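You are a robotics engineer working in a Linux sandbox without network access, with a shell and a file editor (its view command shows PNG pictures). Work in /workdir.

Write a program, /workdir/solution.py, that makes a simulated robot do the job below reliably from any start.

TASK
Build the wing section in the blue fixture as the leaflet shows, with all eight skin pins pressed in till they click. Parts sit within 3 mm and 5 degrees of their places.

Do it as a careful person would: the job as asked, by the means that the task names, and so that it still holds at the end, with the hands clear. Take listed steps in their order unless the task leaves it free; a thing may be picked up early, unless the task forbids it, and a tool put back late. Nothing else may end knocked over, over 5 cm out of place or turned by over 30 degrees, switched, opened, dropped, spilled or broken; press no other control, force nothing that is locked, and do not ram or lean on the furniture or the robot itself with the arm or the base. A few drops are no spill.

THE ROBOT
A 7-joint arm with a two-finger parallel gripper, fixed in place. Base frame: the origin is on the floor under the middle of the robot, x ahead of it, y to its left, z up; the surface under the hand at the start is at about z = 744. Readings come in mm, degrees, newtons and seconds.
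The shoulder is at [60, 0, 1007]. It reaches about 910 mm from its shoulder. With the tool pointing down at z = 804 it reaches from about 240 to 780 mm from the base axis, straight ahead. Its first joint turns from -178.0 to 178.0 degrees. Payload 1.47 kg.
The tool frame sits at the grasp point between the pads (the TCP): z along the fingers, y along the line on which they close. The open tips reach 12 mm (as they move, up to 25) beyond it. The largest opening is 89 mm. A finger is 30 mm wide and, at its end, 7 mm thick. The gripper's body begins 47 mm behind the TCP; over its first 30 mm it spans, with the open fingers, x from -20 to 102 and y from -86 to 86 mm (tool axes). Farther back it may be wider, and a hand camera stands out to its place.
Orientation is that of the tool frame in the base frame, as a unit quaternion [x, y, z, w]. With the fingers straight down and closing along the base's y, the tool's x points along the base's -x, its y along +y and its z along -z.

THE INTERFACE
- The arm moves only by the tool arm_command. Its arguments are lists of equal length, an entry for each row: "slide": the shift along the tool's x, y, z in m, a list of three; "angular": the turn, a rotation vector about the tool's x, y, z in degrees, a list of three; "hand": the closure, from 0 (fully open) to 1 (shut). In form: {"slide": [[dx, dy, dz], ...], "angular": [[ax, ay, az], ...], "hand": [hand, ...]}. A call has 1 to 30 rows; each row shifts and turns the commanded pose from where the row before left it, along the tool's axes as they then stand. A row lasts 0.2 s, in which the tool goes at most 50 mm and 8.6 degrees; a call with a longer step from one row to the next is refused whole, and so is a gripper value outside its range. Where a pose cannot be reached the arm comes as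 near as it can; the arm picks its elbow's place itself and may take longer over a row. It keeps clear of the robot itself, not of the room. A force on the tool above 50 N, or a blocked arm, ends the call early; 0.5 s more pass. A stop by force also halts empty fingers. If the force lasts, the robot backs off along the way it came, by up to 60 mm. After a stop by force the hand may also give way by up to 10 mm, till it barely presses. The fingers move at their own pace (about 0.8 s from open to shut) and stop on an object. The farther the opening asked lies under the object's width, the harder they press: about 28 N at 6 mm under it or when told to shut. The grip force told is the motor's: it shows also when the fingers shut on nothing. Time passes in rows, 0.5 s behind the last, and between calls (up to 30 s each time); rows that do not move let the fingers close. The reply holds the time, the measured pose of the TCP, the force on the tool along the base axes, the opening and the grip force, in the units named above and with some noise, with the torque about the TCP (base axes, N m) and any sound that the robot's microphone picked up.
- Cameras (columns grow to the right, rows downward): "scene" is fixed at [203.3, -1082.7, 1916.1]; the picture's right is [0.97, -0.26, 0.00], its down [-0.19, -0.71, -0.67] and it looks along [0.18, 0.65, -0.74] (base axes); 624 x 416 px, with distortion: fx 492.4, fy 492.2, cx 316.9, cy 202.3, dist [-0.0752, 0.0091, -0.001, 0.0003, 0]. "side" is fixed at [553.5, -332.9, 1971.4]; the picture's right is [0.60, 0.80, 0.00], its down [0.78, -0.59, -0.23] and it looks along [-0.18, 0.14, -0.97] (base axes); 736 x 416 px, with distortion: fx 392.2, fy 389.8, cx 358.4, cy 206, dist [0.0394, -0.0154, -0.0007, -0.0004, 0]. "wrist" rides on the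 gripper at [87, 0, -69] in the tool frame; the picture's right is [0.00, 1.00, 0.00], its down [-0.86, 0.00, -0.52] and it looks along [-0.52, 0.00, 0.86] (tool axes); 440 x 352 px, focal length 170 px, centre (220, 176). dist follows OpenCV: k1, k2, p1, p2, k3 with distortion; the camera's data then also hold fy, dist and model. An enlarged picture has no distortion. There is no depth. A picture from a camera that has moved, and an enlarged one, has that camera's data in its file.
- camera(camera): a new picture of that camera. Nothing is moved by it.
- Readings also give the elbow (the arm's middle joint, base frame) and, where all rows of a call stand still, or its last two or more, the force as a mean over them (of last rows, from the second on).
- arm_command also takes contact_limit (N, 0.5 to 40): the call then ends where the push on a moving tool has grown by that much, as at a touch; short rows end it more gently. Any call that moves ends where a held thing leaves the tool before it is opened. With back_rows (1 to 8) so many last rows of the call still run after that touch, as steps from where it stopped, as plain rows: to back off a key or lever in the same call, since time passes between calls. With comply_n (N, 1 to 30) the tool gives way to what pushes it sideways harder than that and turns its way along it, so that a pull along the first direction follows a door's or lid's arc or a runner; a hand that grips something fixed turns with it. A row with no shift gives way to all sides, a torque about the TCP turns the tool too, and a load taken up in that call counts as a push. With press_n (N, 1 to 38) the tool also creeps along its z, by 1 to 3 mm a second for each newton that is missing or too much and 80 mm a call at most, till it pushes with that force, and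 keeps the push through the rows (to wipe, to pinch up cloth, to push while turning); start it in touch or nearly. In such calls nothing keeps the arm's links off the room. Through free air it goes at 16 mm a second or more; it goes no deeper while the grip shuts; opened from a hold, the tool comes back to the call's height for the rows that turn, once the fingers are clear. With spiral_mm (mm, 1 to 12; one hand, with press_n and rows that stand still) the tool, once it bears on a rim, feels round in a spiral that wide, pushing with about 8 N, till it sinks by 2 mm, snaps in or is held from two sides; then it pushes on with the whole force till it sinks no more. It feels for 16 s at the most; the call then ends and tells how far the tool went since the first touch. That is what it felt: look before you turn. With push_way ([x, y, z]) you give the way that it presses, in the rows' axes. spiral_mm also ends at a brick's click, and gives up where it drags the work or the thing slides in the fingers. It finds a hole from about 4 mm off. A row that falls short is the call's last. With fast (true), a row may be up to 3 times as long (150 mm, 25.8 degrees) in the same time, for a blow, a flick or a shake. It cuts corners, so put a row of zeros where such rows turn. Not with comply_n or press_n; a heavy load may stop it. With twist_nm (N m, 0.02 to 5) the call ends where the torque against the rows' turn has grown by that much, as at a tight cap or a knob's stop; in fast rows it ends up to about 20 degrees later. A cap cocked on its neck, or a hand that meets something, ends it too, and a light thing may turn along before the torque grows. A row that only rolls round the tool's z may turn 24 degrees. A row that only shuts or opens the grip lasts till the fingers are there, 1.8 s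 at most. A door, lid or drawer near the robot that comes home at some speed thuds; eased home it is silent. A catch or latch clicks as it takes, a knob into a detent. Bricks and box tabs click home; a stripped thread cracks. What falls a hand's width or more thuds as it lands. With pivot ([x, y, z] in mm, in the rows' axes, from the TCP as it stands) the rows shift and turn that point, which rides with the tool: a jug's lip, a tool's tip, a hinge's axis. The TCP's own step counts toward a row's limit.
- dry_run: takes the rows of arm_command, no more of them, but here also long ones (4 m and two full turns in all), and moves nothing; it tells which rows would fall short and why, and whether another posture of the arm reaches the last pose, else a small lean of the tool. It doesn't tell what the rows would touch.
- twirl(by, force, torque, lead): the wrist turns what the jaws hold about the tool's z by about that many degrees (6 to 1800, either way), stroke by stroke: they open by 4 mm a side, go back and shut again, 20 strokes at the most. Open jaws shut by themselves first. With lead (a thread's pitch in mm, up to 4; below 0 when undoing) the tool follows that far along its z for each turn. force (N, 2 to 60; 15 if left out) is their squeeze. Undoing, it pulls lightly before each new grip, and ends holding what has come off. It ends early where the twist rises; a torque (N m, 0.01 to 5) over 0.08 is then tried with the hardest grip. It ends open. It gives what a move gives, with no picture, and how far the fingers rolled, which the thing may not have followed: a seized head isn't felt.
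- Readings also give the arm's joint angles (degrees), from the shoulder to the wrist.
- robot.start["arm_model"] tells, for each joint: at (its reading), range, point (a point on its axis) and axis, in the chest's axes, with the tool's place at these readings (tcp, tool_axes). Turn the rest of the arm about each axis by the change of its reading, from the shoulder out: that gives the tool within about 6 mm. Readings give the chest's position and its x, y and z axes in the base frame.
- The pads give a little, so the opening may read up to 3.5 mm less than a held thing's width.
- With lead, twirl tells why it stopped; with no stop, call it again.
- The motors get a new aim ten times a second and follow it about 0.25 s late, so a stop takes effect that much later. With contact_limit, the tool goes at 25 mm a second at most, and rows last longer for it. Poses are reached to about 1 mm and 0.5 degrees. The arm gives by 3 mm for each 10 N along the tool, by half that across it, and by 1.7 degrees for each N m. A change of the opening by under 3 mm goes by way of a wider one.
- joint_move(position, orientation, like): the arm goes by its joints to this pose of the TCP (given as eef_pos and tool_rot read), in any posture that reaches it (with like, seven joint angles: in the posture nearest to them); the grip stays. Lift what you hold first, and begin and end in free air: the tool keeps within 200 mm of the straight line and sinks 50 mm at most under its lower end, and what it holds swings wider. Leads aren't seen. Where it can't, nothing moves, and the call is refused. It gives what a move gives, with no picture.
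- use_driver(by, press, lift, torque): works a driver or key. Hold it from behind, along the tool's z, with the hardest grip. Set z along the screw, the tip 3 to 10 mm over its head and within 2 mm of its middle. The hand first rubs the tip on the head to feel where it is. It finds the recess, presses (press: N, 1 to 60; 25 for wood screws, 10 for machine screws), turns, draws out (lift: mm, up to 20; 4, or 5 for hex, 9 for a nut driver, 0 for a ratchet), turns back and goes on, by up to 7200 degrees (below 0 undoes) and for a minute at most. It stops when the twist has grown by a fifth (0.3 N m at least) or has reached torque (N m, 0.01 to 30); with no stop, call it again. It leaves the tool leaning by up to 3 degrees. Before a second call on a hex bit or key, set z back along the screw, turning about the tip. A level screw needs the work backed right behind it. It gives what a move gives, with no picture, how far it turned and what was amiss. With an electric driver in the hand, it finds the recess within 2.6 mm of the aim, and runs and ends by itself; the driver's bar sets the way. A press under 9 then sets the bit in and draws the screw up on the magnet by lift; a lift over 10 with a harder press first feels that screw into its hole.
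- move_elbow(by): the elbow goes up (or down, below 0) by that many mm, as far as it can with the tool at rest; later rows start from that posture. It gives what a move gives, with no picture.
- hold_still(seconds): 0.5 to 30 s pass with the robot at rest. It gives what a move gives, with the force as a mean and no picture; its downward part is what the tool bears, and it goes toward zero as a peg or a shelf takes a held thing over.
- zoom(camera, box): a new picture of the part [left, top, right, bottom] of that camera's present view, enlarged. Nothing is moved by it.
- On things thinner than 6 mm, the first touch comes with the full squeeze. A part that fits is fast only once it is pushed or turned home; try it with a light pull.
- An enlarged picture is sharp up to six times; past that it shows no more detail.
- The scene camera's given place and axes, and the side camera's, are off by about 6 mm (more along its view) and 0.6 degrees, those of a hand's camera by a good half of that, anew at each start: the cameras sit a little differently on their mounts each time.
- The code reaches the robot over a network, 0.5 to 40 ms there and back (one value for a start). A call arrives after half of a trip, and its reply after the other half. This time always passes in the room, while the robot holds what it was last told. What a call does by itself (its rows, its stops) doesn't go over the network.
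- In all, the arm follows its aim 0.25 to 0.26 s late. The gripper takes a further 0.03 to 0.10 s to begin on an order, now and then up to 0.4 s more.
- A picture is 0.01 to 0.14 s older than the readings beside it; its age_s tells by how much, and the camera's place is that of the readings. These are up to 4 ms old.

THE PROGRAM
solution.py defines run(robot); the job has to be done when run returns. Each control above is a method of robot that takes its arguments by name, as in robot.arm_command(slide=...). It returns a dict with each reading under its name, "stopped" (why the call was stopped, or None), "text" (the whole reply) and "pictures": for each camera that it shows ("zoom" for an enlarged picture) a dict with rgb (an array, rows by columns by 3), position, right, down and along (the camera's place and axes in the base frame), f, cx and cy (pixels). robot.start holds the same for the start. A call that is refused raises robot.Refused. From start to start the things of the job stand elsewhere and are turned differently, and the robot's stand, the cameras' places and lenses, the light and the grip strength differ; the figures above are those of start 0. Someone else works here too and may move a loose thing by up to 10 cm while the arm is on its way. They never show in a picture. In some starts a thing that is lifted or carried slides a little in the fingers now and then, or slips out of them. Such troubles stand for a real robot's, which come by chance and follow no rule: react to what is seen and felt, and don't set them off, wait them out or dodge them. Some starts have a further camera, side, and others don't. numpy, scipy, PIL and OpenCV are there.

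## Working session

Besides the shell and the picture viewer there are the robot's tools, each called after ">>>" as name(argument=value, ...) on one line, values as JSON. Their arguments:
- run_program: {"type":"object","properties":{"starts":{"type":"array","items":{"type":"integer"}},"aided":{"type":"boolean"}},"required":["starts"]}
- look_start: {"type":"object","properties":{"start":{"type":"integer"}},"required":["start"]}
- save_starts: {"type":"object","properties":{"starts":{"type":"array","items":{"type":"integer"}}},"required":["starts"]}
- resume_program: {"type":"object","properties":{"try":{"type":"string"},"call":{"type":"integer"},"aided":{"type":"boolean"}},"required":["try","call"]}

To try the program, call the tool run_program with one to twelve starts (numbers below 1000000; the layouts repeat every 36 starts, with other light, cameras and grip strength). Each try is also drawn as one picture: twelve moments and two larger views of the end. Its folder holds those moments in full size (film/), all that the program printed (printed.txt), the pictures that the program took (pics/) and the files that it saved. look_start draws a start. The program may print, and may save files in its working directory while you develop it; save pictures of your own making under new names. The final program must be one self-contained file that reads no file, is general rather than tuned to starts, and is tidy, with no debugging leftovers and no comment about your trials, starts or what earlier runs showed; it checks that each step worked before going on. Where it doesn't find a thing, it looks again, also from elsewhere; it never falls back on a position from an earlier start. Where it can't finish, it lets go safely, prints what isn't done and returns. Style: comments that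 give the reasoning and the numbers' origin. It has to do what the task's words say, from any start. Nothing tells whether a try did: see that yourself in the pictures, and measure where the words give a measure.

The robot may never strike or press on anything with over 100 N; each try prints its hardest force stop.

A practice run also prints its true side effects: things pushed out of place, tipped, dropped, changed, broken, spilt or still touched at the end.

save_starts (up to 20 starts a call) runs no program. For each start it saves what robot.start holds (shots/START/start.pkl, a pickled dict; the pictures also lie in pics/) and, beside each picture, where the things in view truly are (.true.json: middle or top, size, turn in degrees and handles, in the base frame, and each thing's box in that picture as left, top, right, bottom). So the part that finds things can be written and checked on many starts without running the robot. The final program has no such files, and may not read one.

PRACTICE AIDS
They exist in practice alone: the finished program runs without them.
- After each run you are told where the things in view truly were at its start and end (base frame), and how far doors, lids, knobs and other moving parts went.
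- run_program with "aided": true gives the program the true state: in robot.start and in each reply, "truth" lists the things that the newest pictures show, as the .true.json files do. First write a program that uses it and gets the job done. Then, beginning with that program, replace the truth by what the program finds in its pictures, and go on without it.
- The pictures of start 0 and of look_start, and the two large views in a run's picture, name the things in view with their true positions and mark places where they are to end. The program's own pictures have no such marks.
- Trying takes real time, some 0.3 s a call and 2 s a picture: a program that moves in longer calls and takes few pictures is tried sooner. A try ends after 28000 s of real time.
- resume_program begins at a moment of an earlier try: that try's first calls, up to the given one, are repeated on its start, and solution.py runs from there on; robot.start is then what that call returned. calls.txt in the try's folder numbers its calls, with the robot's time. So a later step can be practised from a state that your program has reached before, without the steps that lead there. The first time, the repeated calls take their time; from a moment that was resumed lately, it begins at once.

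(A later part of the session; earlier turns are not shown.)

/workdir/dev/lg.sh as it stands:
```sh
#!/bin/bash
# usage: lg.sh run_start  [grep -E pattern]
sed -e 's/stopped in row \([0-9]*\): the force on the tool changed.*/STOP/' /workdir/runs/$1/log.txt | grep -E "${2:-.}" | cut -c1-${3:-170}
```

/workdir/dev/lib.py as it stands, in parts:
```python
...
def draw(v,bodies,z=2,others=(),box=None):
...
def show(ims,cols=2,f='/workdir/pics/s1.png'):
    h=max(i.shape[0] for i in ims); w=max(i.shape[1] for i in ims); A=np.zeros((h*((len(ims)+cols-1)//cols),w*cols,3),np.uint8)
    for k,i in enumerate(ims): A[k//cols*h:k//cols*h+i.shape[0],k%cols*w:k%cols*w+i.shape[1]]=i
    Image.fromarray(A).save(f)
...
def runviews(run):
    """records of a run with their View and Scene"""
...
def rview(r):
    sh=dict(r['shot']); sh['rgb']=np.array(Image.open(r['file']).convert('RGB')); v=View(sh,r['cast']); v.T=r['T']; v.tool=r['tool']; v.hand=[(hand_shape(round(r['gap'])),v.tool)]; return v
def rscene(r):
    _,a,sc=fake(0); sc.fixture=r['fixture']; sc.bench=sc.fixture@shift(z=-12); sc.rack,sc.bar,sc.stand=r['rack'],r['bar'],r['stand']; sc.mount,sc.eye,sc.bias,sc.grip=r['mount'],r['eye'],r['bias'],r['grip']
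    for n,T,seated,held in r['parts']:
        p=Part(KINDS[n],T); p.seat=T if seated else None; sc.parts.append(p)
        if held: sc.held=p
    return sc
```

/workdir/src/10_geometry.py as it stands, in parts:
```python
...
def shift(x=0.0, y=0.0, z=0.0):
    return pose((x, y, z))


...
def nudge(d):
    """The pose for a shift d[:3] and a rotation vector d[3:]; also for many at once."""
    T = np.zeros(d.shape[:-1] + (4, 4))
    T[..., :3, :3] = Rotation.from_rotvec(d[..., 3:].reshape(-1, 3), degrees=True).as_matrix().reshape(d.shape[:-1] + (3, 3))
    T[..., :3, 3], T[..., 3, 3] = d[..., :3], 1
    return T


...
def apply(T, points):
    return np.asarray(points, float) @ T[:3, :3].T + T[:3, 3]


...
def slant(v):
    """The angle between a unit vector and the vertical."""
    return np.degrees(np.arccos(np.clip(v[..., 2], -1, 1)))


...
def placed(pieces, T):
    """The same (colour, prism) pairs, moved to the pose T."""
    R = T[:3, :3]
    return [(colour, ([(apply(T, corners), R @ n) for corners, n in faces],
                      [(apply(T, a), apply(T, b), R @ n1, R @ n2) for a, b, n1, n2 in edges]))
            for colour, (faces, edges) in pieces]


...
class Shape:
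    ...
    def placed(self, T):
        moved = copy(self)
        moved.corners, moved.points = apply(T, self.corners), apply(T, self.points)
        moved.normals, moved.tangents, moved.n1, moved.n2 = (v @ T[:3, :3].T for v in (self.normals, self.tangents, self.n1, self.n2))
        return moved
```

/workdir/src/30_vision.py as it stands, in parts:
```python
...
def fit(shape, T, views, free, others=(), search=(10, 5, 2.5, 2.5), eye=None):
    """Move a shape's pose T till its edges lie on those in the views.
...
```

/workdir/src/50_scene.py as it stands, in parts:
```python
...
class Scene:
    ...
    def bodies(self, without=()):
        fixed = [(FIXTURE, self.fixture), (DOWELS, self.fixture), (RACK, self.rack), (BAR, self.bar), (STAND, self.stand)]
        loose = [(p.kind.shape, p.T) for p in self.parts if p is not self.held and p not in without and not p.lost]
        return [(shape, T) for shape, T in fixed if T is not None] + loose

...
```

```bash
cd /workdir; for s in 48 49 50 51 52 53 54 55 72 77 80 83; do echo == $s; dev/lg.sh 013_start$s "DROP|hunt|ASIDE|STAND|SETBACK.*(not|met|shut|won|left)|plan.*(roll [1-9]|slant [3-6][0-9])" 130 | sed -e 's/ z [-0-9. ]* w / w /' -e 's/cost [-0-9.]*//' -e 's/stopped on the way: the held thing left.*/LEFT/'; done | cut -c1-105
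```

```text
== 48
85.7 hunt rib 20.87 -25.44 15.67 0.72 -0.7 -0. 0.85
85.7 plan rib 21. -25. 16  grip -0. 29. 50  w 27.20 roll 0 slant 40 open 32 
105.4 DROP rib travel -37. -14. 76  
137.9 hunt rib -38.34 -6.35 15.24 0.65 -0.76 0.01 0.85
137.9 plan rib -38. -6. 15  grip -0. 26. 54  w 27.20 roll 0 slant 50 open 32 
316.4 DROP spar travel 36. -152. 85  
350.4 hunt spar 44.17 -161.99 -4.95 0.78 -0.63 -0. 0.81
== 49
56.6 DROP rib lift -9. 194. 87  
88.4 hunt rib -13.52 174.71 12.93 -0.04 1. -0.01 0.86
116.5 plan rib -14. 175. 13  grip 0. -26. 54  w 27.20 roll 0 slant 50 open 32 
134.7 SETBACK LEFT
166.7 hunt rib -20.26 23.78 15.09 -0.47 0.88 0. 0.87
166.7 ASIDE rib -20. 24. 15  grip 0. -21. 25  w 50 roll 0 slant 0 open 64  carry -8. 181. 12  
221.0 hunt rib -7.13 180.38 13.35 -0. 1. -0  0.85
221.0 plan rib -7. 180. 13  grip 0. -26. 54  w 27.20 roll 0 slant 50 open 32 
299.6 hunt rib -9.18 264.81 -4.07 0. 0. 1  0.85
371.6 SETBACK the rib won't go into its place
417.6 hunt rib -8.36 332.49 -4.06 0. 0. 1  0.86
463.5 hunt rib -4.82 264.76 -4.28 0. 0. 1  0.87
535.6 DROP spar travel 59. -16. 85  
571.1 hunt spar 142.53 -19.89 -1.06 0.99 -0.07 -0.13 0.72
== 50
60.0 DROP rib travel -5. 178. 84  
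97.3 hunt rib -0.04 172.12 -10.97 0.29 -0.3 0.91 0.88
253.7 DROP spar lift 32. -219. 85  
290.0 hunt spar 33.43 -219.85 -12. -0. 0. 1  0.74
561.4 DROP pin lift 18. -456. 116  
593.1 hunt pin -3.56 -377.81 -6.05 -0.73 -0.68 0. 0.75
593.1 plan pin -4. -378. -6  grip -23. -0. 29  w 12 roll 0 slant 50 open 26 
== 51
55.8 DROP rib lift -10. 198. 86  
91.1 hunt rib -6.28 197.06 -3.72 0. -0. 1  0.84
249.9 DROP spar travel 39. -223. 85  
285.4 hunt spar 38.55 -223.83 24. -0. -0. -1  0.64
== 52
82.3 DROP rib travel 3. 192. 85  
114.8 hunt rib 3.45 202.45 12.71 -0.06 1. 0. 0.88
143.6 STAND rib 3. 202. 13  grip 0. -26. 54  w 27.20 roll 0 slant 50 open 32  carry 10. 231. -4  
303.2 DROP spar lift -47. -178. 85  
338.1 hunt spar -49.15 -178.26 24. 0. 0. -1  0.62
== 53
84.1 DROP rib travel 3. 178. 86  
118.0 hunt rib 5. 151.75 -9.64 -0.56 0.57 0.6 0.87
333.6 DROP stringer lift 29. 514. 91  
365.9 hunt stringer 28.47 515.36 -6. 0. -0. 1  0.92
436.2 DROP pin travel 71. -225. 120  
468.5 hunt pin 67.14 -224.16 -6.05 0.71 0.71 -0. 0.68
468.5 ASIDE pin 67. -224. -6  grip -20. 0. 13  w 12 roll 0 slant 0 open 26  carry 131. -200. -6  
526.3 hunt pin 111.48 -213.83 -6.05 0.16 0.99 -0. 0.67
526.3 ASIDE pin 111. -214. -6  grip -18. 0. 11  w 50 roll 0 slant 0 open 64  carry 131. -200. -6  
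582.1 hunt pin 112.59 -213.94 -6.05 0.17 0.99 -0. 0.70
582.1 ASIDE pin 113. -214. -6  grip -20. 0. 13  w 12 roll 0 slant 0 open 26  carry 131. -200. -6  
639.6 hunt pin 110.75 -213.66 -6.05 0.15 0.99 -0. 0.63
639.6 ASIDE pin 111. -214. -6  grip -18. 0. 11  w 50 roll 0 slant 0 open 64  carry 131. -200. -6  
693.9 hunt pin 113.75 -213.8 -6.05 0.17 0.99 0. 0.68
693.9 ASIDE pin 114. -214. -6  grip -20. 0. 13  w 12 roll 0 slant 0 open 26  carry 131. -200. -6  
751.5 hunt pin 110.94 -214.44 -6.05 0.15 0.99 -0. 0.65
751.5 ASIDE pin 111. -214. -6  grip -18. 0. 11  w 50 roll 0 slant 0 open 64  carry 131. -200. -6  
806.4 hunt pin 112.86 -213.48 -6.05 0.16 0.99 0. 0.71
849.7 DROP pin travel -5. -132. 126  
905.5 hunt pin -49.41 -435.88 -6.05 0.6 0.8 -0. 0.68
1029.7 plan pin 126. -457. 8  grip -9. 9. 34  w 12 roll 0 slant 30 open 26 
== 54
58.0 DROP rib travel 23. 47. 85  
88.7 hunt rib 24.9 48.37 4.23 0.05 -0. 1. 0.88
305.4 DROP stringer travel 77. 229. 106  
336.7 hunt stringer 79.64 230.54 13.66 0.02 0.27 0.96 0.88
407.6 DROP skin travel 8. -322. 93  
439.4 hunt skin 8.06 -322.78 -10.2 0.01 -0.03 1. 0.79
521.7 DROP pin travel 130. -214. 194  
553.7 hunt pin 117.86 -252.22 -6.05 -0.47 -0.88 0. 0.71
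553.7 plan pin 118. -252. -6  grip -23. -0. 29  w 12 roll 0 slant 50 open 26 
630.5 DROP pin travel 76. -382. 152  
662.6 hunt pin 91.29 -389.52 -6.05 0.94 -0.35 0. 0.65
662.6 ASIDE pin 91. -390. -6  grip -20. 0. 13  w 12 roll 0 slant 0 open 26  carry 110. -410. -6  
719.9 hunt pin 109.83 -409.9 -6.05 -0.94 0.35 0. 0.66
719.9 plan pin 110. -410. -6  grip -23. -0. 29  w 12 roll 0 slant 50 open 26 
== 55
59.4 DROP rib travel 18. 89. 85  
92.5 hunt rib 20.3 94.65 9.18 0.01 0.55 0.84 0.90
92.5 plan rib 20. 95. 9  grip 45. 0. 49  w 6 roll 0 slant 33 open 20 
136.4 hunt rib 21.21 94.64 9.16 0.01 0.55 0.84 0.90
136.4 plan rib 21. 95. 9  grip 70. 0. 39  w 6 roll 0 slant 33 open 20 
234.4 hunt rib 29.16 72.11 14.71 0.07 -1. 0.01 0.90
234.4 STAND rib 29. 72. 15  grip -0. 26. 54  w 27.20 roll 0 slant 50 open 32  carry -10. 231. -4  
361.7 DROP spar travel 52. -118. 85  
396.7 hunt spar 109.13 -115.37 15.53 0.6 -0.5 0.62 0.68
396.7 plan spar 109. -115. 16  grip -24. -0. 41  w 14 roll 30 slant 23 open 62 
420.9 SETBACK the fingers shut to 0.0 mm, not on the spar
451.0 hunt spar 108.13 -112.03 17.32 0.66 -0.72 0.22 0.89
451.0 plan spar 108. -112. 17  grip -42. -0. 44  w 14 roll 40 slant 36 open 71 
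500.7 hunt spar 118.05 -114.67 14.36 -0.32 0.6 0.73 0.89
500.7 plan spar 118. -115. 14  grip 24. 0. 45  w 14 roll 12 slant 31 open 39 
575.9 hunt spar 59.5 -168.36 24. 0. -0. -1  0.67
== 72
59.6 DROP rib travel 25. 53. 85  
90.8 hunt rib 26.46 35.77 14.91 0.03 -1. -0. 0.88
90.8 plan rib 26. 36. 15  grip -0. 26. 54  w 27.20 roll 0 slant 50 open 32 
252.0 DROP spar travel 17. -209. 87  
286.4 hunt spar 18.38 -208.91 24. -0. -0. -1  0.65
== 77
82.5 DROP rib travel 8. 160. 85  
120.9 hunt rib 10.95 160.53 -12. 0. 0. 1  0.80
247.9 DROP spar lift -57. -244. 85  
282.5 hunt spar -57.36 -246.19 24. 0. -0. -1  0.59
336.3 hunt spar -64.35 -246.48 -12. -0. 0. 1  0.65
408.1 plan stringer 138. 452. -6  grip 36. 0. 26  w 12 roll 0 slant 30 open 26 
435.5 ASIDE stringer -3. 366. -6  grip -112. 0. 21  w 12 roll 0 slant 0 open 26  drag 12. 392. -6  
481.3 hunt stringer 12.11 392.35 -6. -0. -0. 1  0.86
495.5 DROP stringer travel 40. 291. 102  
527.1 hunt stringer 36.36 300.7 16.06 0. -0.01 1. 0.90
569.9 DROP skin lift -27. -358. 85  
606.5 hunt skin -9.47 -357.66 -2.35 0. 0.13 0.99 0.57
655.4 hunt skin -25.82 -357.18 -12. 0. -0. 1  0.95
724.9 DROP pin lift -53. -457. 115  
756.2 hunt pin -56.46 -456.55 11.92 -0.28 0.01 0.96 0.69
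940.2 DROP pin lift 127. -456. 115  
== 80
81.9 DROP rib lift -10. 230. 85  
112.7 hunt rib -16.17 234.97 12.69 0.04 -1. 0. 0.88
112.7 ASIDE rib -16. 235. 13  grip 0. 21. 25  w 50 roll 0 slant 0 open 60  carry -8. 229. 13  
162.6 hunt rib -7.26 228.84 12.46 -0. -1. 0.01 0.88
162.6 STAND rib -7. 229. 12  grip -0. 29. 50  w 27.20 roll 0 slant 40 open 32  carry 10. 231. -4  
234.7 SETBACK LEFT
264.3 hunt rib -8.26 294.75 12.51 -0.15 -0.99 0. 0.86
264.3 ASIDE rib -8. 295. 13  grip -58. 21. 25  w 50 roll 0 slant 0 open 55  carry -53. 386. -9  
321.0 hunt rib -51.88 386.09 -9.05 -0.41 0.91 -0. 0.84
321.0 plan rib -52. 386. -9  grip -0. 24. 57  w 27.20 roll 0 slant 60 open 32 
450.7 DROP spar lift 44. -181. 85  
487.2 hunt spar 42.96 -180.86 24. 0. -0. -1  0.64
487.2 plan spar 318. -423. -12  grip 30. 0. 41  w 14 roll 12 slant 19 open 43 
546.5 hunt spar 319.97 -409.82 -12. 0. -0. 1  0.75
546.5 plan spar 320. -410. -12  grip 30. -0. 41  w 14 roll 12 slant 19 open 43 
== 83
59.4 DROP rib travel 11. 102. 84  
91.9 hunt rib 6.02 102.8 12.01 0. 0. 1  0.87
244.8 DROP spar travel 15. -120. 85  
281.2 hunt spar 33.69 -128.1 48.35 0.24 0.96 0.15 0.87
281.2 plan spar 34. -128. 48  grip -36. 0. 40  w 14 roll 40 slant 41 open 71 
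358.1 DROP stringer lift 108. 416. 93  
392.6 hunt stringer 108.83 417.34 -6. 0. -0. 1  0.93
549.0 DROP pin travel 69. -204. 121  
580.6 hunt pin 60.72 -218.25 -6.05 0.38 -0.93 0. 0.73
580.6 plan pin 61. -218. -6  grip -21. -0. 31  w 12 roll 0 slant 60 open 26 
```

```bash
cd /workdir; dev/lg.sh 013_start49 "." 110 | grep -v blob | awk '($1>116 && $1<136) || ($1>221 && $1<270) || ($1>300 && $1<385)' | grep -v -E "hover|route" | cut -c1-100 | head -90
```

```text
116.5 seated rib -0.43 -0.37 0.5 0.01 -0.1 0.11 0.90
116.5  truth-est 1.16 0.38 -0.78 -90.00 0
116.5 plan rib -14. 175. 13  grip 0. -26. 54  z -0. 0.6 -0.8 w 27.20 roll 0 slant 50 open 32 cost 12
122.9  truth-est 0.64 0.05 -0.68 -90.00 90
129.1 grasped 27.20 0.5 -0.2 -0.2 -0.84 -0. 1.82 0. 0. -0. 
129.1 hold 0.59 0.05 0.38 -0.12 -0.22 0.16 0.88
129.1  truth-est 1.24 0.33 -0.75 119.00 90
134.7  TEXT 'stopped: the held thing left the tool; the commanded pose is now the measured one' 
134.7 SETBACK stopped on the way: the held thing left the tool; the commanded pose is now the measur
232.7  truth-est 0.6 0.39 -0.98 92.00 90
239.0 grasped 27.20 -0.5 1.4 -0.6 0.31 0. -0.21 0. -0.21 0. 
239.0 hold 0.11 0.08 0. -0.18 -0.55 0.11 0.88
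239.0  truth-est 1.17 0.15 -0.67 -88.00 90
245.2 hold 0.22 0.06 -0.23 -0.16 -0.39 -0.03 0.82
245.2  truth-est 1.22 0.04 -0.58 -90.00 0
249.5 hold 0.18 0.08 -0.27 -0.04 0.14 0.02 0.61
249.5  truth-est 1.95 0.57 -0.49 -90.00 1
249.5 in 0, 0 0.01 0.49 0.31 0.09 0.02 0.13 short 0 -0.1 0.3 -0.8 True
256.6 seated rib 0.3 0.14 0.15 -0.01 -0.01 0.07 0.91
256.6  truth-est 1.4 -0.13 -0.41 -90.00 0
256.6 plan rib -10. 265. -4  grip 25. 0. 49  z 0. -0. -1  w 6 roll 0 slant 0 open 20 cost 0.21
261.4  truth-est 1.36 0.15 0.21 -90.00 0
266.5 grasped 6.10 0.7 -0.4 0.2 0.22 0. 0.06 -0. -0.01 -0. 
266.5 hold 1.31 -0.05 -0.89 -0.01 -0.1 -0.02 0.90
266.5  truth-est 1.29 0.28 -0.9 -90.00 0
269.0 SETBACK the rib slipped out of the fingers
307.8  truth-est 1.2 -0.32 0.21 -90.00 0
313.0 grasped 6.00 -1.1 -0.6 0. 0.56 -0. -1.14 -0. -0.02 -0. 
313.0 hold 0.56 -0.08 -0.96 -0.1 -0.27 0.09 0.91
313.0  truth-est 0.2 -0.44 -0.82 -90.00 1
318.0 hold 0.17 -0.08 -0.42 0.04 -0.15 0.01 0.91
318.0  truth-est 0.61 -0.35 -1. -90.00 0
322.3 hold -1.73 -0.07 -1.44 -0. 1.83 0.02 0.89
322.3  truth-est 2.05 -0.8 -2.19 -90.00 0
322.3 in 0, 0 -0.52 0.68 1.68 -0.17 -1.76 -0.12 short 0 0.1 -0.5 1.7 True
329.0 seated rib -0.66 0.5 -0.21 0.02 0.04 0.07 0.90
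329.0  truth-est 1.35 -0.48 -0.04 -90.00 0
329.0 plan rib -10. 333. -4  grip 25. 0. 49  z 0. -0. -1  w 6 roll 0 slant 0 open 20 cost 0.23
334.0  truth-est 0.93 -0.17 0.21 -90.00 0
339.1 grasped 6.10 0.3 3. -0.1 1.68 0. -1.15 -0. 0.1 0. 
339.1 hold 0.88 0.09 -1.07 0.01 -0.41 -0.03 0.91
339.1  truth-est 1.06 -0.25 -0.75 -90.00 1
344.8 hold 1.45 -0.13 -1.37 0.02 0.99 -0.12 0.86
344.8  truth-est -0.94 -0.36 -2.03 -90.00 0
348.6 hold -0.66 -0.11 -0.43 -0.03 0.42 0.01 0.75
348.6  truth-est 2.67 -0.49 -11.56 -90.00 1
348.6 in 0, 0 -0.86 0.28 11.24 -0.22 -0.55 0.25 short 0 0. -0.3 1.4 True
350.7 hold -0.06 -0.02 -0.06 -0.02 0.1 0.03 0.77
350.7  truth-est 2.51 0.05 -11.19 -90.00 0
353.3 hold 0.2 -0.04 0.09 -0.02 0.27 0.03 0.76
353.3  truth-est 2.17 0.21 -11.54 -90.00 1
353.3 in 0, 0 -0.41 0.88 11.09 -0.15 -0.35 0.08 short 0 -0.3 0.3 -1.1 True
354.7 hold 1.27 0. 0.81 -0.03 -1.76 0.05 0.76
354.7  truth-est 1.25 0.05 -10.97 -90.00 0
357.3 hold -0.77 -0. 1.76 -0.02 -0.05 0.04 0.80
357.3  truth-est 1.98 0.28 -9.13 -90.00 0
357.3 in 1.5, 0 -0.08 -0.22 9.01 0.25 0.31 -0.01 short 0 -3. 1.8 3.2 True
358.8 hold -0.08 -0.02 0.23 0.05 0.18 -0.05 0.80
358.8  truth-est 2.05 -0.01 -9.12 -90.00 1
361.4 hold 0.04 -0.05 -0.17 -0.05 -0.16 0.08 0.81
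361.4  truth-est 1.94 -0.97 -9.1 -90.00 0
361.4 in -1.5, 0 -0.22 0.96 8.69 0.14 0.18 -0.04 short 0 -1.3 0. 1.3 True
362.8 hold 0.1 -0.01 -0.01 -0. 0.08 0.01 0.82
362.8  truth-est 2.15 0.3 -8.33 -90.00 0
365.6 hold -0.18 -0.03 0.27 -0.05 -0. 0.06 0.83
365.6  truth-est 1.74 0.14 -8.67 -90.00 0
365.6 in 0, 1.5 -0.25 1.01 8.69 -0.03 0.11 -0.11 short 0 -0.1 -1.7 -0.3 True
367.0 hold 0.01 -0.02 0.39 -0.03 0.29 0.01 0.82
367.0  truth-est 2.18 -0.24 -8.66 -90.00 0
369.9 hold -0.33 0.01 0.7 0.06 0.3 -0.1 0.81
369.9  truth-est 2.09 -0.42 -7.55 -90.00 1
369.9 in 0, -1.5 -0.43 -0.49 7.15 0.35 -0.48 -0.02 short 0 0.7 3.3 0. True
371.6 hold 0.19 0.05 0.08 0.07 0.01 -0.11 0.83
371.6  truth-est 1.95 -0.02 -7.93 -90.00 1
371.6 SETBACK the rib won't go into its place
375.0 hold -0.19 0.1 0.12 0.01 -0.01 0.01 0.81
375.0  truth-est 1.52 0.23 -7.52 -90.00 1
378.9 hold -0.83 -0.01 0.99 -0.04 0.04 0.08 0.81
378.9  truth-est 2.38 -0.76 -6.37 -90.00 0
378.9 in 0, 0 -0.19 1.38 5.63 -0.07 -0.35 -0.03 short 0 -0.9 0. 0.1 True
380.4 hold 0.78 0.02 -0.06 -0.02 0.84 0.05 0.82
380.4  truth-est 1.89 0.13 -5.86 -90.00 0
383.4 hold -1.17 -0.01 1.53 -0.01 -0.03 0.03 0.82
383.4  truth-est 3.42 0.26 -5.08 -90.00 0
383.4 in 0, 0 -0.14 0.42 4.17 0.24 -0.36 -0.12 short 0 -0.3 1.3 0.3 True
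```

```bash
cd /workdir; cat > dev/slides.py <<'EOF'
import glob,sys,re
for f in sorted(sum((glob.glob(f'runs/{p}*/log.txt') for p in sys.argv[1:]),[])):
    L=[l.split() for l in open(f)]; kind=None; last=None; n=0; drop=-9; ev=[]
    for i,l in enumerate(L):
        if l[1] in('plan','ASIDE','STAND'): kind=l[2]; grip=' '.join(l[l.index('w'):l.index('w')+6])
        if l[1]=='grasped': n+=1; last=None; tg=float(l[0])
        if l[1]=='DROP': drop=float(l[0])
        if l[1]=='SETBACK' and ('slipped' in l or 'left' in l) and float(l[0])-drop>6: ev.append(f'   SLIP {l[0]} #{n} {kind} {grip} +{float(l[0])-tg:.1f}s')
        if l[1]=='hold' and L[i+1][1]=='truth-est':
            h=[float(x) for x in l[2:9]]; e=[float(x) for x in L[i+1][2:5]]
            if last is not None and (max(abs(a-b) for a,b in zip(e,last))>3.5 or max(abs(h[0]),abs(h[2]))>3.5): ev.append(f'   slide {l[0]} #{n} {kind} {grip} +{float(l[0])-tg:.1f}s meas {h[0]} {h[2]} {h[4]} sc {h[6]} err {e} tilt {L[i+1][-1]}')
            last=e
    print(f.split('/')[1],n,end='\n' if ev else '; '); 
    if ev: print('\n'.join(ev[:8]))
EOF
python3 dev/slides.py 010 011 012 013
```

```text
Traceback (most recent call last):
  File "/workdir/dev/slides.py", line 5, in <module>
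    if l[1] in('plan','ASIDE','STAND'): kind=l[2]; grip=' '.join(l[l.index('w'):l.index('w')+6])
                                                                   ~~~~~~~^^^^^
ValueError: 'w' is not in list
```

```bash
cd /workdir; sed -i "s/grip=' '.join(l\[l.index('w'):l.index('w')+6\])/grip=' '.join(l[l.index('w')+1:l.index('w')+6:2]) if 'w' in l else ''/" dev/slides.py; python3 dev/slides.py 010 011 012 013
```

```text
010_start0 18
   slide 509.6 #17 pin  +4.3s meas -0.13 0.32 -0.26 sc 0.5 err [0.78, 47.46, -61.8] tilt 0
   slide 543.4 #18 pin  +4.5s meas -0.31 0.36 0.1 sc 0.55 err [0.71, 47.84, -61.24] tilt 0
010_start1 8; 010_start2 10; 010_start8 6; 011_start1 18
   slide 331.6 #11 pin  +6.0s meas -0.37 0.28 0.06 sc 0.48 err [-6.18, -527.59, -108.39] tilt 0
   slide 556.3 #18 pin  +5.5s meas 0.08 0.01 -0.08 sc 0.58 err [34.75, 33.25, -62.43] tilt 1
011_start17 5
   slide 88.3 #2 rib  +5.1s meas 0.84 0.19 0.85 sc 0.87 err [0.4, 0.01, -4.02] tilt 3
   SLIP 137.4 #4 rib  +2.6s
011_start2 18
   slide 337.1 #11 pin  +5.3s meas 0.59 -0.54 -0.24 sc 0.52 err [-5.98, -528.57, -107.08] tilt 0
   slide 365.7 #12 pin  +5.3s meas 0.51 -0.52 -0.42 sc 0.53 err [7.91, -529.67, -104.54] tilt 0
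011_start4 18
   slide 520.0 #17 pin  +4.7s meas -0.01 0.98 0.44 sc 0.6 err [33.18, 33.8, -60.14] tilt 1
   slide 525.4 #17 pin  +10.1s meas -0.12 0.22 -0.27 sc 0.57 err [33.28, 35.0, -0.87] tilt 1
   slide 558.8 #18 pin  +5.6s meas -0.46 0.37 0.97 sc 0.6 err [33.12, 34.3, -60.61] tilt 0
   slide 563.9 #18 pin  +10.7s meas 0.21 0.07 -0.5 sc 0.58 err [33.09, 35.31, -0.73] tilt 0
011_start5 8; 011_start8 19
   slide 376.9 #12 pin  +5.6s meas 0.84 -0.83 -1.04 sc 0.54 err [-2.24, -529.0, -107.99] tilt 0
   slide 406.4 #13 pin  +5.8s meas 0.14 -0.09 0.11 sc 0.55 err [7.28, -528.54, -106.38] tilt 0
012_start36 8; 012_start37 6
   slide 109.1 #3 rib 6 0 0 +8.4s meas 3.34 -0.4 -0.37 sc 0.77 err [-4.59, 0.44, -2.66] tilt 0
012_start38 5; 012_start39 5; 012_start40 7; 012_start41 90
   SLIP 1198.5 #24 rib 50 0 1 +1.5s
   SLIP 3675.6 #67 rib 50 0 1 +3.7s
012_start42 7; 012_start43 7; 012_start44 9
   slide 159.7 #3 rib 6 30 60 +5.3s meas -12.99 4.33 -7.57 sc 0.71 err [13.63, -0.26, -1.7] tilt 19
   SLIP 194.3 #3 rib 6 30 60 +39.9s
   slide 238.9 #4 rib 6 0 3 +3.6s meas -0.85 1.75 -1.51 sc 0.64 err [1.26, -0.42, -12.82] tilt 0
012_start45 7; 012_start46 7; 012_start47 4; 013_start48 9
   SLIP 57.5 #1 rib 6 0 0 +5.1s
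   slide 241.3 #6 rib 6 0 0 +4.8s meas -4.3 8.36 4.58 sc 0.76 err [5.69, 0.34, -7.95] tilt 0
   slide 258.8 #6 rib 6 0 0 +22.3s meas 2.63 5.23 0.48 sc 0.89 err [-1.33, 0.1, -1.16] tilt 0
013_start49 13
   SLIP 134.7 #3 rib 27.20 0 50 +5.6s
   SLIP 269.0 #6 rib 6 0 0 +2.5s
   slide 348.6 #8 rib 6 0 0 +9.5s meas -0.66 -0.43 0.42 sc 0.75 err [2.67, -0.49, -11.56] tilt 1
   SLIP 431.8 #9 rib 6 0 0 +4.0s
013_start50 21
   slide 691.0 #20 pin 12 0 20 +4.9s meas 0.12 -0.32 0.32 sc 0.52 err [34.17, 32.91, -61.34] tilt 1
   slide 717.4 #21 pin 12 0 20 +5.4s meas 0.07 0.03 -0.11 sc 0.58 err [33.3, 33.98, -62.06] tilt 0
013_start51 8; 013_start52 9; 013_start53 26
   slide 1014.8 #25 pin 12 0 20 +5.3s meas -1.33 1.28 0.9 sc 0.61 err [33.32, 32.51, -58.77] tilt 0
   slide 1046.3 #26 pin 12 0 30 +5.7s meas -0.49 0.73 0.28 sc 0.58 err [33.73, 33.28, -59.67] tilt 1
013_start54 24
   slide 460.8 #13 skin 22 0 2 +5.5s meas -0.36 6.15 -0.46 sc 0.86 err [-0.68, 1.03, -1.72] tilt 1
   slide 491.8 #14 pin 12 0 0 +6.9s meas -0.31 0.28 -0.14 sc 0.52 err [-380.08, -366.89, -106.33] tilt 0
   slide 576.1 #16 pin 12 0 50 +7.4s meas 0.41 -0.36 -0.79 sc 0.57 err [-5.73, 528.66, -107.82] tilt 0
   slide 579.3 #16 pin 12 0 50 +10.6s meas -0.44 0.4 -0.65 sc 0.55 err [-5.75, 528.6, -60.12] tilt 0
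   slide 580.6 #16 pin 12 0 50 +11.9s meas -0.19 0.31 -0.5 sc 0.6 err [-7.05, 528.83, -67.0] tilt 0
   slide 583.2 #16 pin 12 0 50 +14.5s meas -1.66 2.0 0.46 sc 0.59 err [-6.59, 528.58, -58.25] tilt 0
   slide 584.5 #16 pin 12 0 50 +15.8s meas -0.2 0.29 0.11 sc 0.55 err [-6.69, 528.61, -64.88] tilt 0
   slide 587.2 #16 pin 12 0 50 +18.5s meas -0.32 0.26 -0.18 sc 0.57 err [-6.66, 528.11, -61.07] tilt 0
013_start55 14
   SLIP 106.5 #2 rib 6 0 33 +2.6s
   SLIP 204.4 #5 rib 6 0 0 +4.3s
   SLIP 470.8 #12 spar 14 40 36 +2.9s
   SLIP 543.8 #14 spar 14 0 0 +2.9s
013_start72 8; 013_start77 24
   slide 916.0 #23 pin 12 0 10 +5.4s meas 0.33 -0.36 -0.02 sc 0.55 err [34.08, 34.13, -61.54] tilt 0
013_start80 13
   SLIP 234.7 #6 rib 6 0 0 +3.8s
   SLIP 511.5 #12 spar 14 12 19 +4.2s
013_start83 22
   slide 726.9 #21 pin 12 0 20 +5.1s meas -0.05 0.03 -0.12 sc 0.54 err [34.36, 33.42, -60.3] tilt 0
   slide 754.1 #22 pin 12 0 20 +5.6s meas 0.66 -0.63 -0.27 sc 0.66 err [32.89, 33.98, -61.52] tilt 0
```

```bash
cd /workdir; cat > dev/holds.py <<'EOF'
exec(open('dev/lib.py').read())
CEN={'rib':(11.3,0,25),'spar':(0,0,18),'stringer':(0,0,0),'skin':(0,0,14.5),'pin':(0,0,11.4)}
def holds(run,kinds,times=None):
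    L=[l.split() for l in open(f'runs/{run}/log.txt')]; H={}
    for i,l in enumerate(L[:-1]):
        if l[1]=='hold' and L[i+1][1]=='truth-est': H[float(l[0])]=(np.array(l[2:8],float),float(l[8]),np.array(L[i+1][2:5],float),L[i+1][-1])
    for r in runviews(run):
        t=round(r['t'],1); held=[p for p in r['parts'] if p[3]]
        if t in H and held and held[0][0] in kinds and (times is None or t in times) and norm(H[t][2])<30:
            v=rview(r); sc=rscene(r); d,score,err,tilt=H[t]; pads,before=v.tool@shift(z=18),v.tool@sc.grip
            T=pads@nudge(d)@inv(pads)@before; c=apply(T,CEN[held[0][0]])+T[:3,:3]@err
            yield t,v,sc,pads,before,c,score,err,tilt
CASES=[('011_start17',(88.3,)),('012_start37',(109.1,)),('012_start44',(238.9,159.7)),('013_start48',(241.3,258.8)),('013_start49',(344.8,348.6,350.7,339.1,318.0))]
if __name__=='__main__':
  ims=[]
  for run,times in CASES:
    for t,v,sc,pads,before,c,score,err,tilt in holds(run,('rib',),times):
        part=sc.held; others=sc.bodies([part]); local=inv(pads)@before; shape=RIB.shape.placed(local); out=[]
        for dz in (0,5,10,15):
          for ry in (0,-5,5):
            f,s,_=fit(shape,pads@nudge(np.array([0,0,dz,0,ry,0.])),[v],(3,.3,4,.15,3,.15),others,(8,4,2.5,2.5,2.5)); T=f@local
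            out.append((round(float(s),2),(T[:3,:3].T@(c-apply(T,CEN['rib'])))[[0,2]].round(1),round(float(slant(T[:3,2]))),f))
        out.sort(key=lambda o:-o[0]); print(run,t,'f',round(v.f),'old',score,err[[0,2]],tilt,'|',*[' '.join(map(str,o[:3]))+';' for o in out[:5]])
        if t in (348.6,241.3): ims.append(draw(v,[(shape,out[0][3])],3,others,(150,0,290,352)))
  show(ims,2)
EOF
python3 dev/holds.py
```

```text
011_start17 88.3 f 171 old 0.87 [ 0.4  -4.02] 3 | 0.91 [ 1. -0.] 3; 0.84 [0.2 1. ] 2; 0.84 [1.9 4.9] 5; 0.83 [-0.6  1.9] 1; 0.83 [-0.7  2. ] 1;
012_start37 109.1 f 170 old 0.77 [-4.59 -2.66] 0 | 0.79 [-2.6 -2.8] 1; 0.79 [ 0.6 -6.1] 1; 0.78 [-1.2 -1.2] 2; 0.78 [-4.1 -2.4] 0; 0.77 [-4.3 -2.5] 0;
012_start44 159.7 f 178 old 0.71 [13.63 -1.7 ] 19 | 0.72 [ 3.7 -1.1] 10; 0.72 [ 0.1 10.7] 5; 0.72 [0.5 7.8] 10; 0.7 [2.3 3.2] 9; 0.62 [ 1.6 -3.5] 7;
012_start44 238.9 f 173 old 0.64 [  1.26 -12.82] 0 | 0.91 [0.5 0.3] 0; 0.9 [0.5 0.2] 0; 0.9 [0.5 0.1] 0; 0.86 [-0.6 -0.3] 2; 0.85 [1.5 3.9] 2;
013_start48 241.3 f 170 old 0.76 [ 5.69 -7.95] 0 | 0.88 [-0.6 -0.9] 0; 0.87 [-0.7 -8.1] 4; 0.86 [-0.5 -8.2] 3; 0.86 [ 2.3 -4.2] 3; 0.84 [ 0.6 -8.6] 2;
013_start48 258.8 f 184 old 0.89 [-1.33 -1.16] 0 | 0.88 [-1.  -6.5] 3; 0.88 [-0.2 -0.1] 0; 0.87 [ 1.2 -3. ] 2; 0.87 [-1.  -6.4] 3; 0.87 [-0.2 -0.1] 0;
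013_start49 318.0 f 175 old 0.91 [ 0.61 -1.  ] 0 | 0.9 [ 0.3 -3. ] 1; 0.89 [-0.8 -2.6] 3; 0.85 [ 2.1 -1.7] 2; 0.85 [0. 0.] 2; 0.85 [2.7 2. ] 4;
013_start49 339.1 f 176 old 0.91 [ 1.06 -0.75] 1 | 0.9 [ 1.  -0.9] 1; 0.88 [ 0.6 -2.2] 4; 0.84 [2.6 0.7] 3; 0.83 [-1.3  1.8] 3; 0.82 [-0.4  5.1] 1;
013_start49 344.8 f 175 old 0.86 [-0.94 -2.03] 0 | 0.85 [-1.3 -2.3] 1; 0.83 [-1.4 -2.1] 1; 0.81 [ 0.5 -2.9] 3; 0.8 [-3.  -4.1] 2; 0.8 [-2.7 -0.6] 1;
013_start49 348.6 f 176 old 0.75 [  2.67 -11.56] 1 | 0.93 [ 1.  -0.7] 0; 0.9 [-1.1 -2.4] 1; 0.89 [ 2.5 -2. ] 2; 0.89 [ 3.7 -0.1] 5; 0.89 [ 2.9 -1.1] 3;
013_start49 350.7 f 176 old 0.77 [  2.51 -11.19] 0 | 0.92 [ 0.9 -0.5] 0; 0.91 [ 0.1 -5.2] 3; 0.88 [ 2.5 -1.7] 3; 0.88 [ 2.6 -1.5] 3; 0.86 [3.4 3. ] 5;
```

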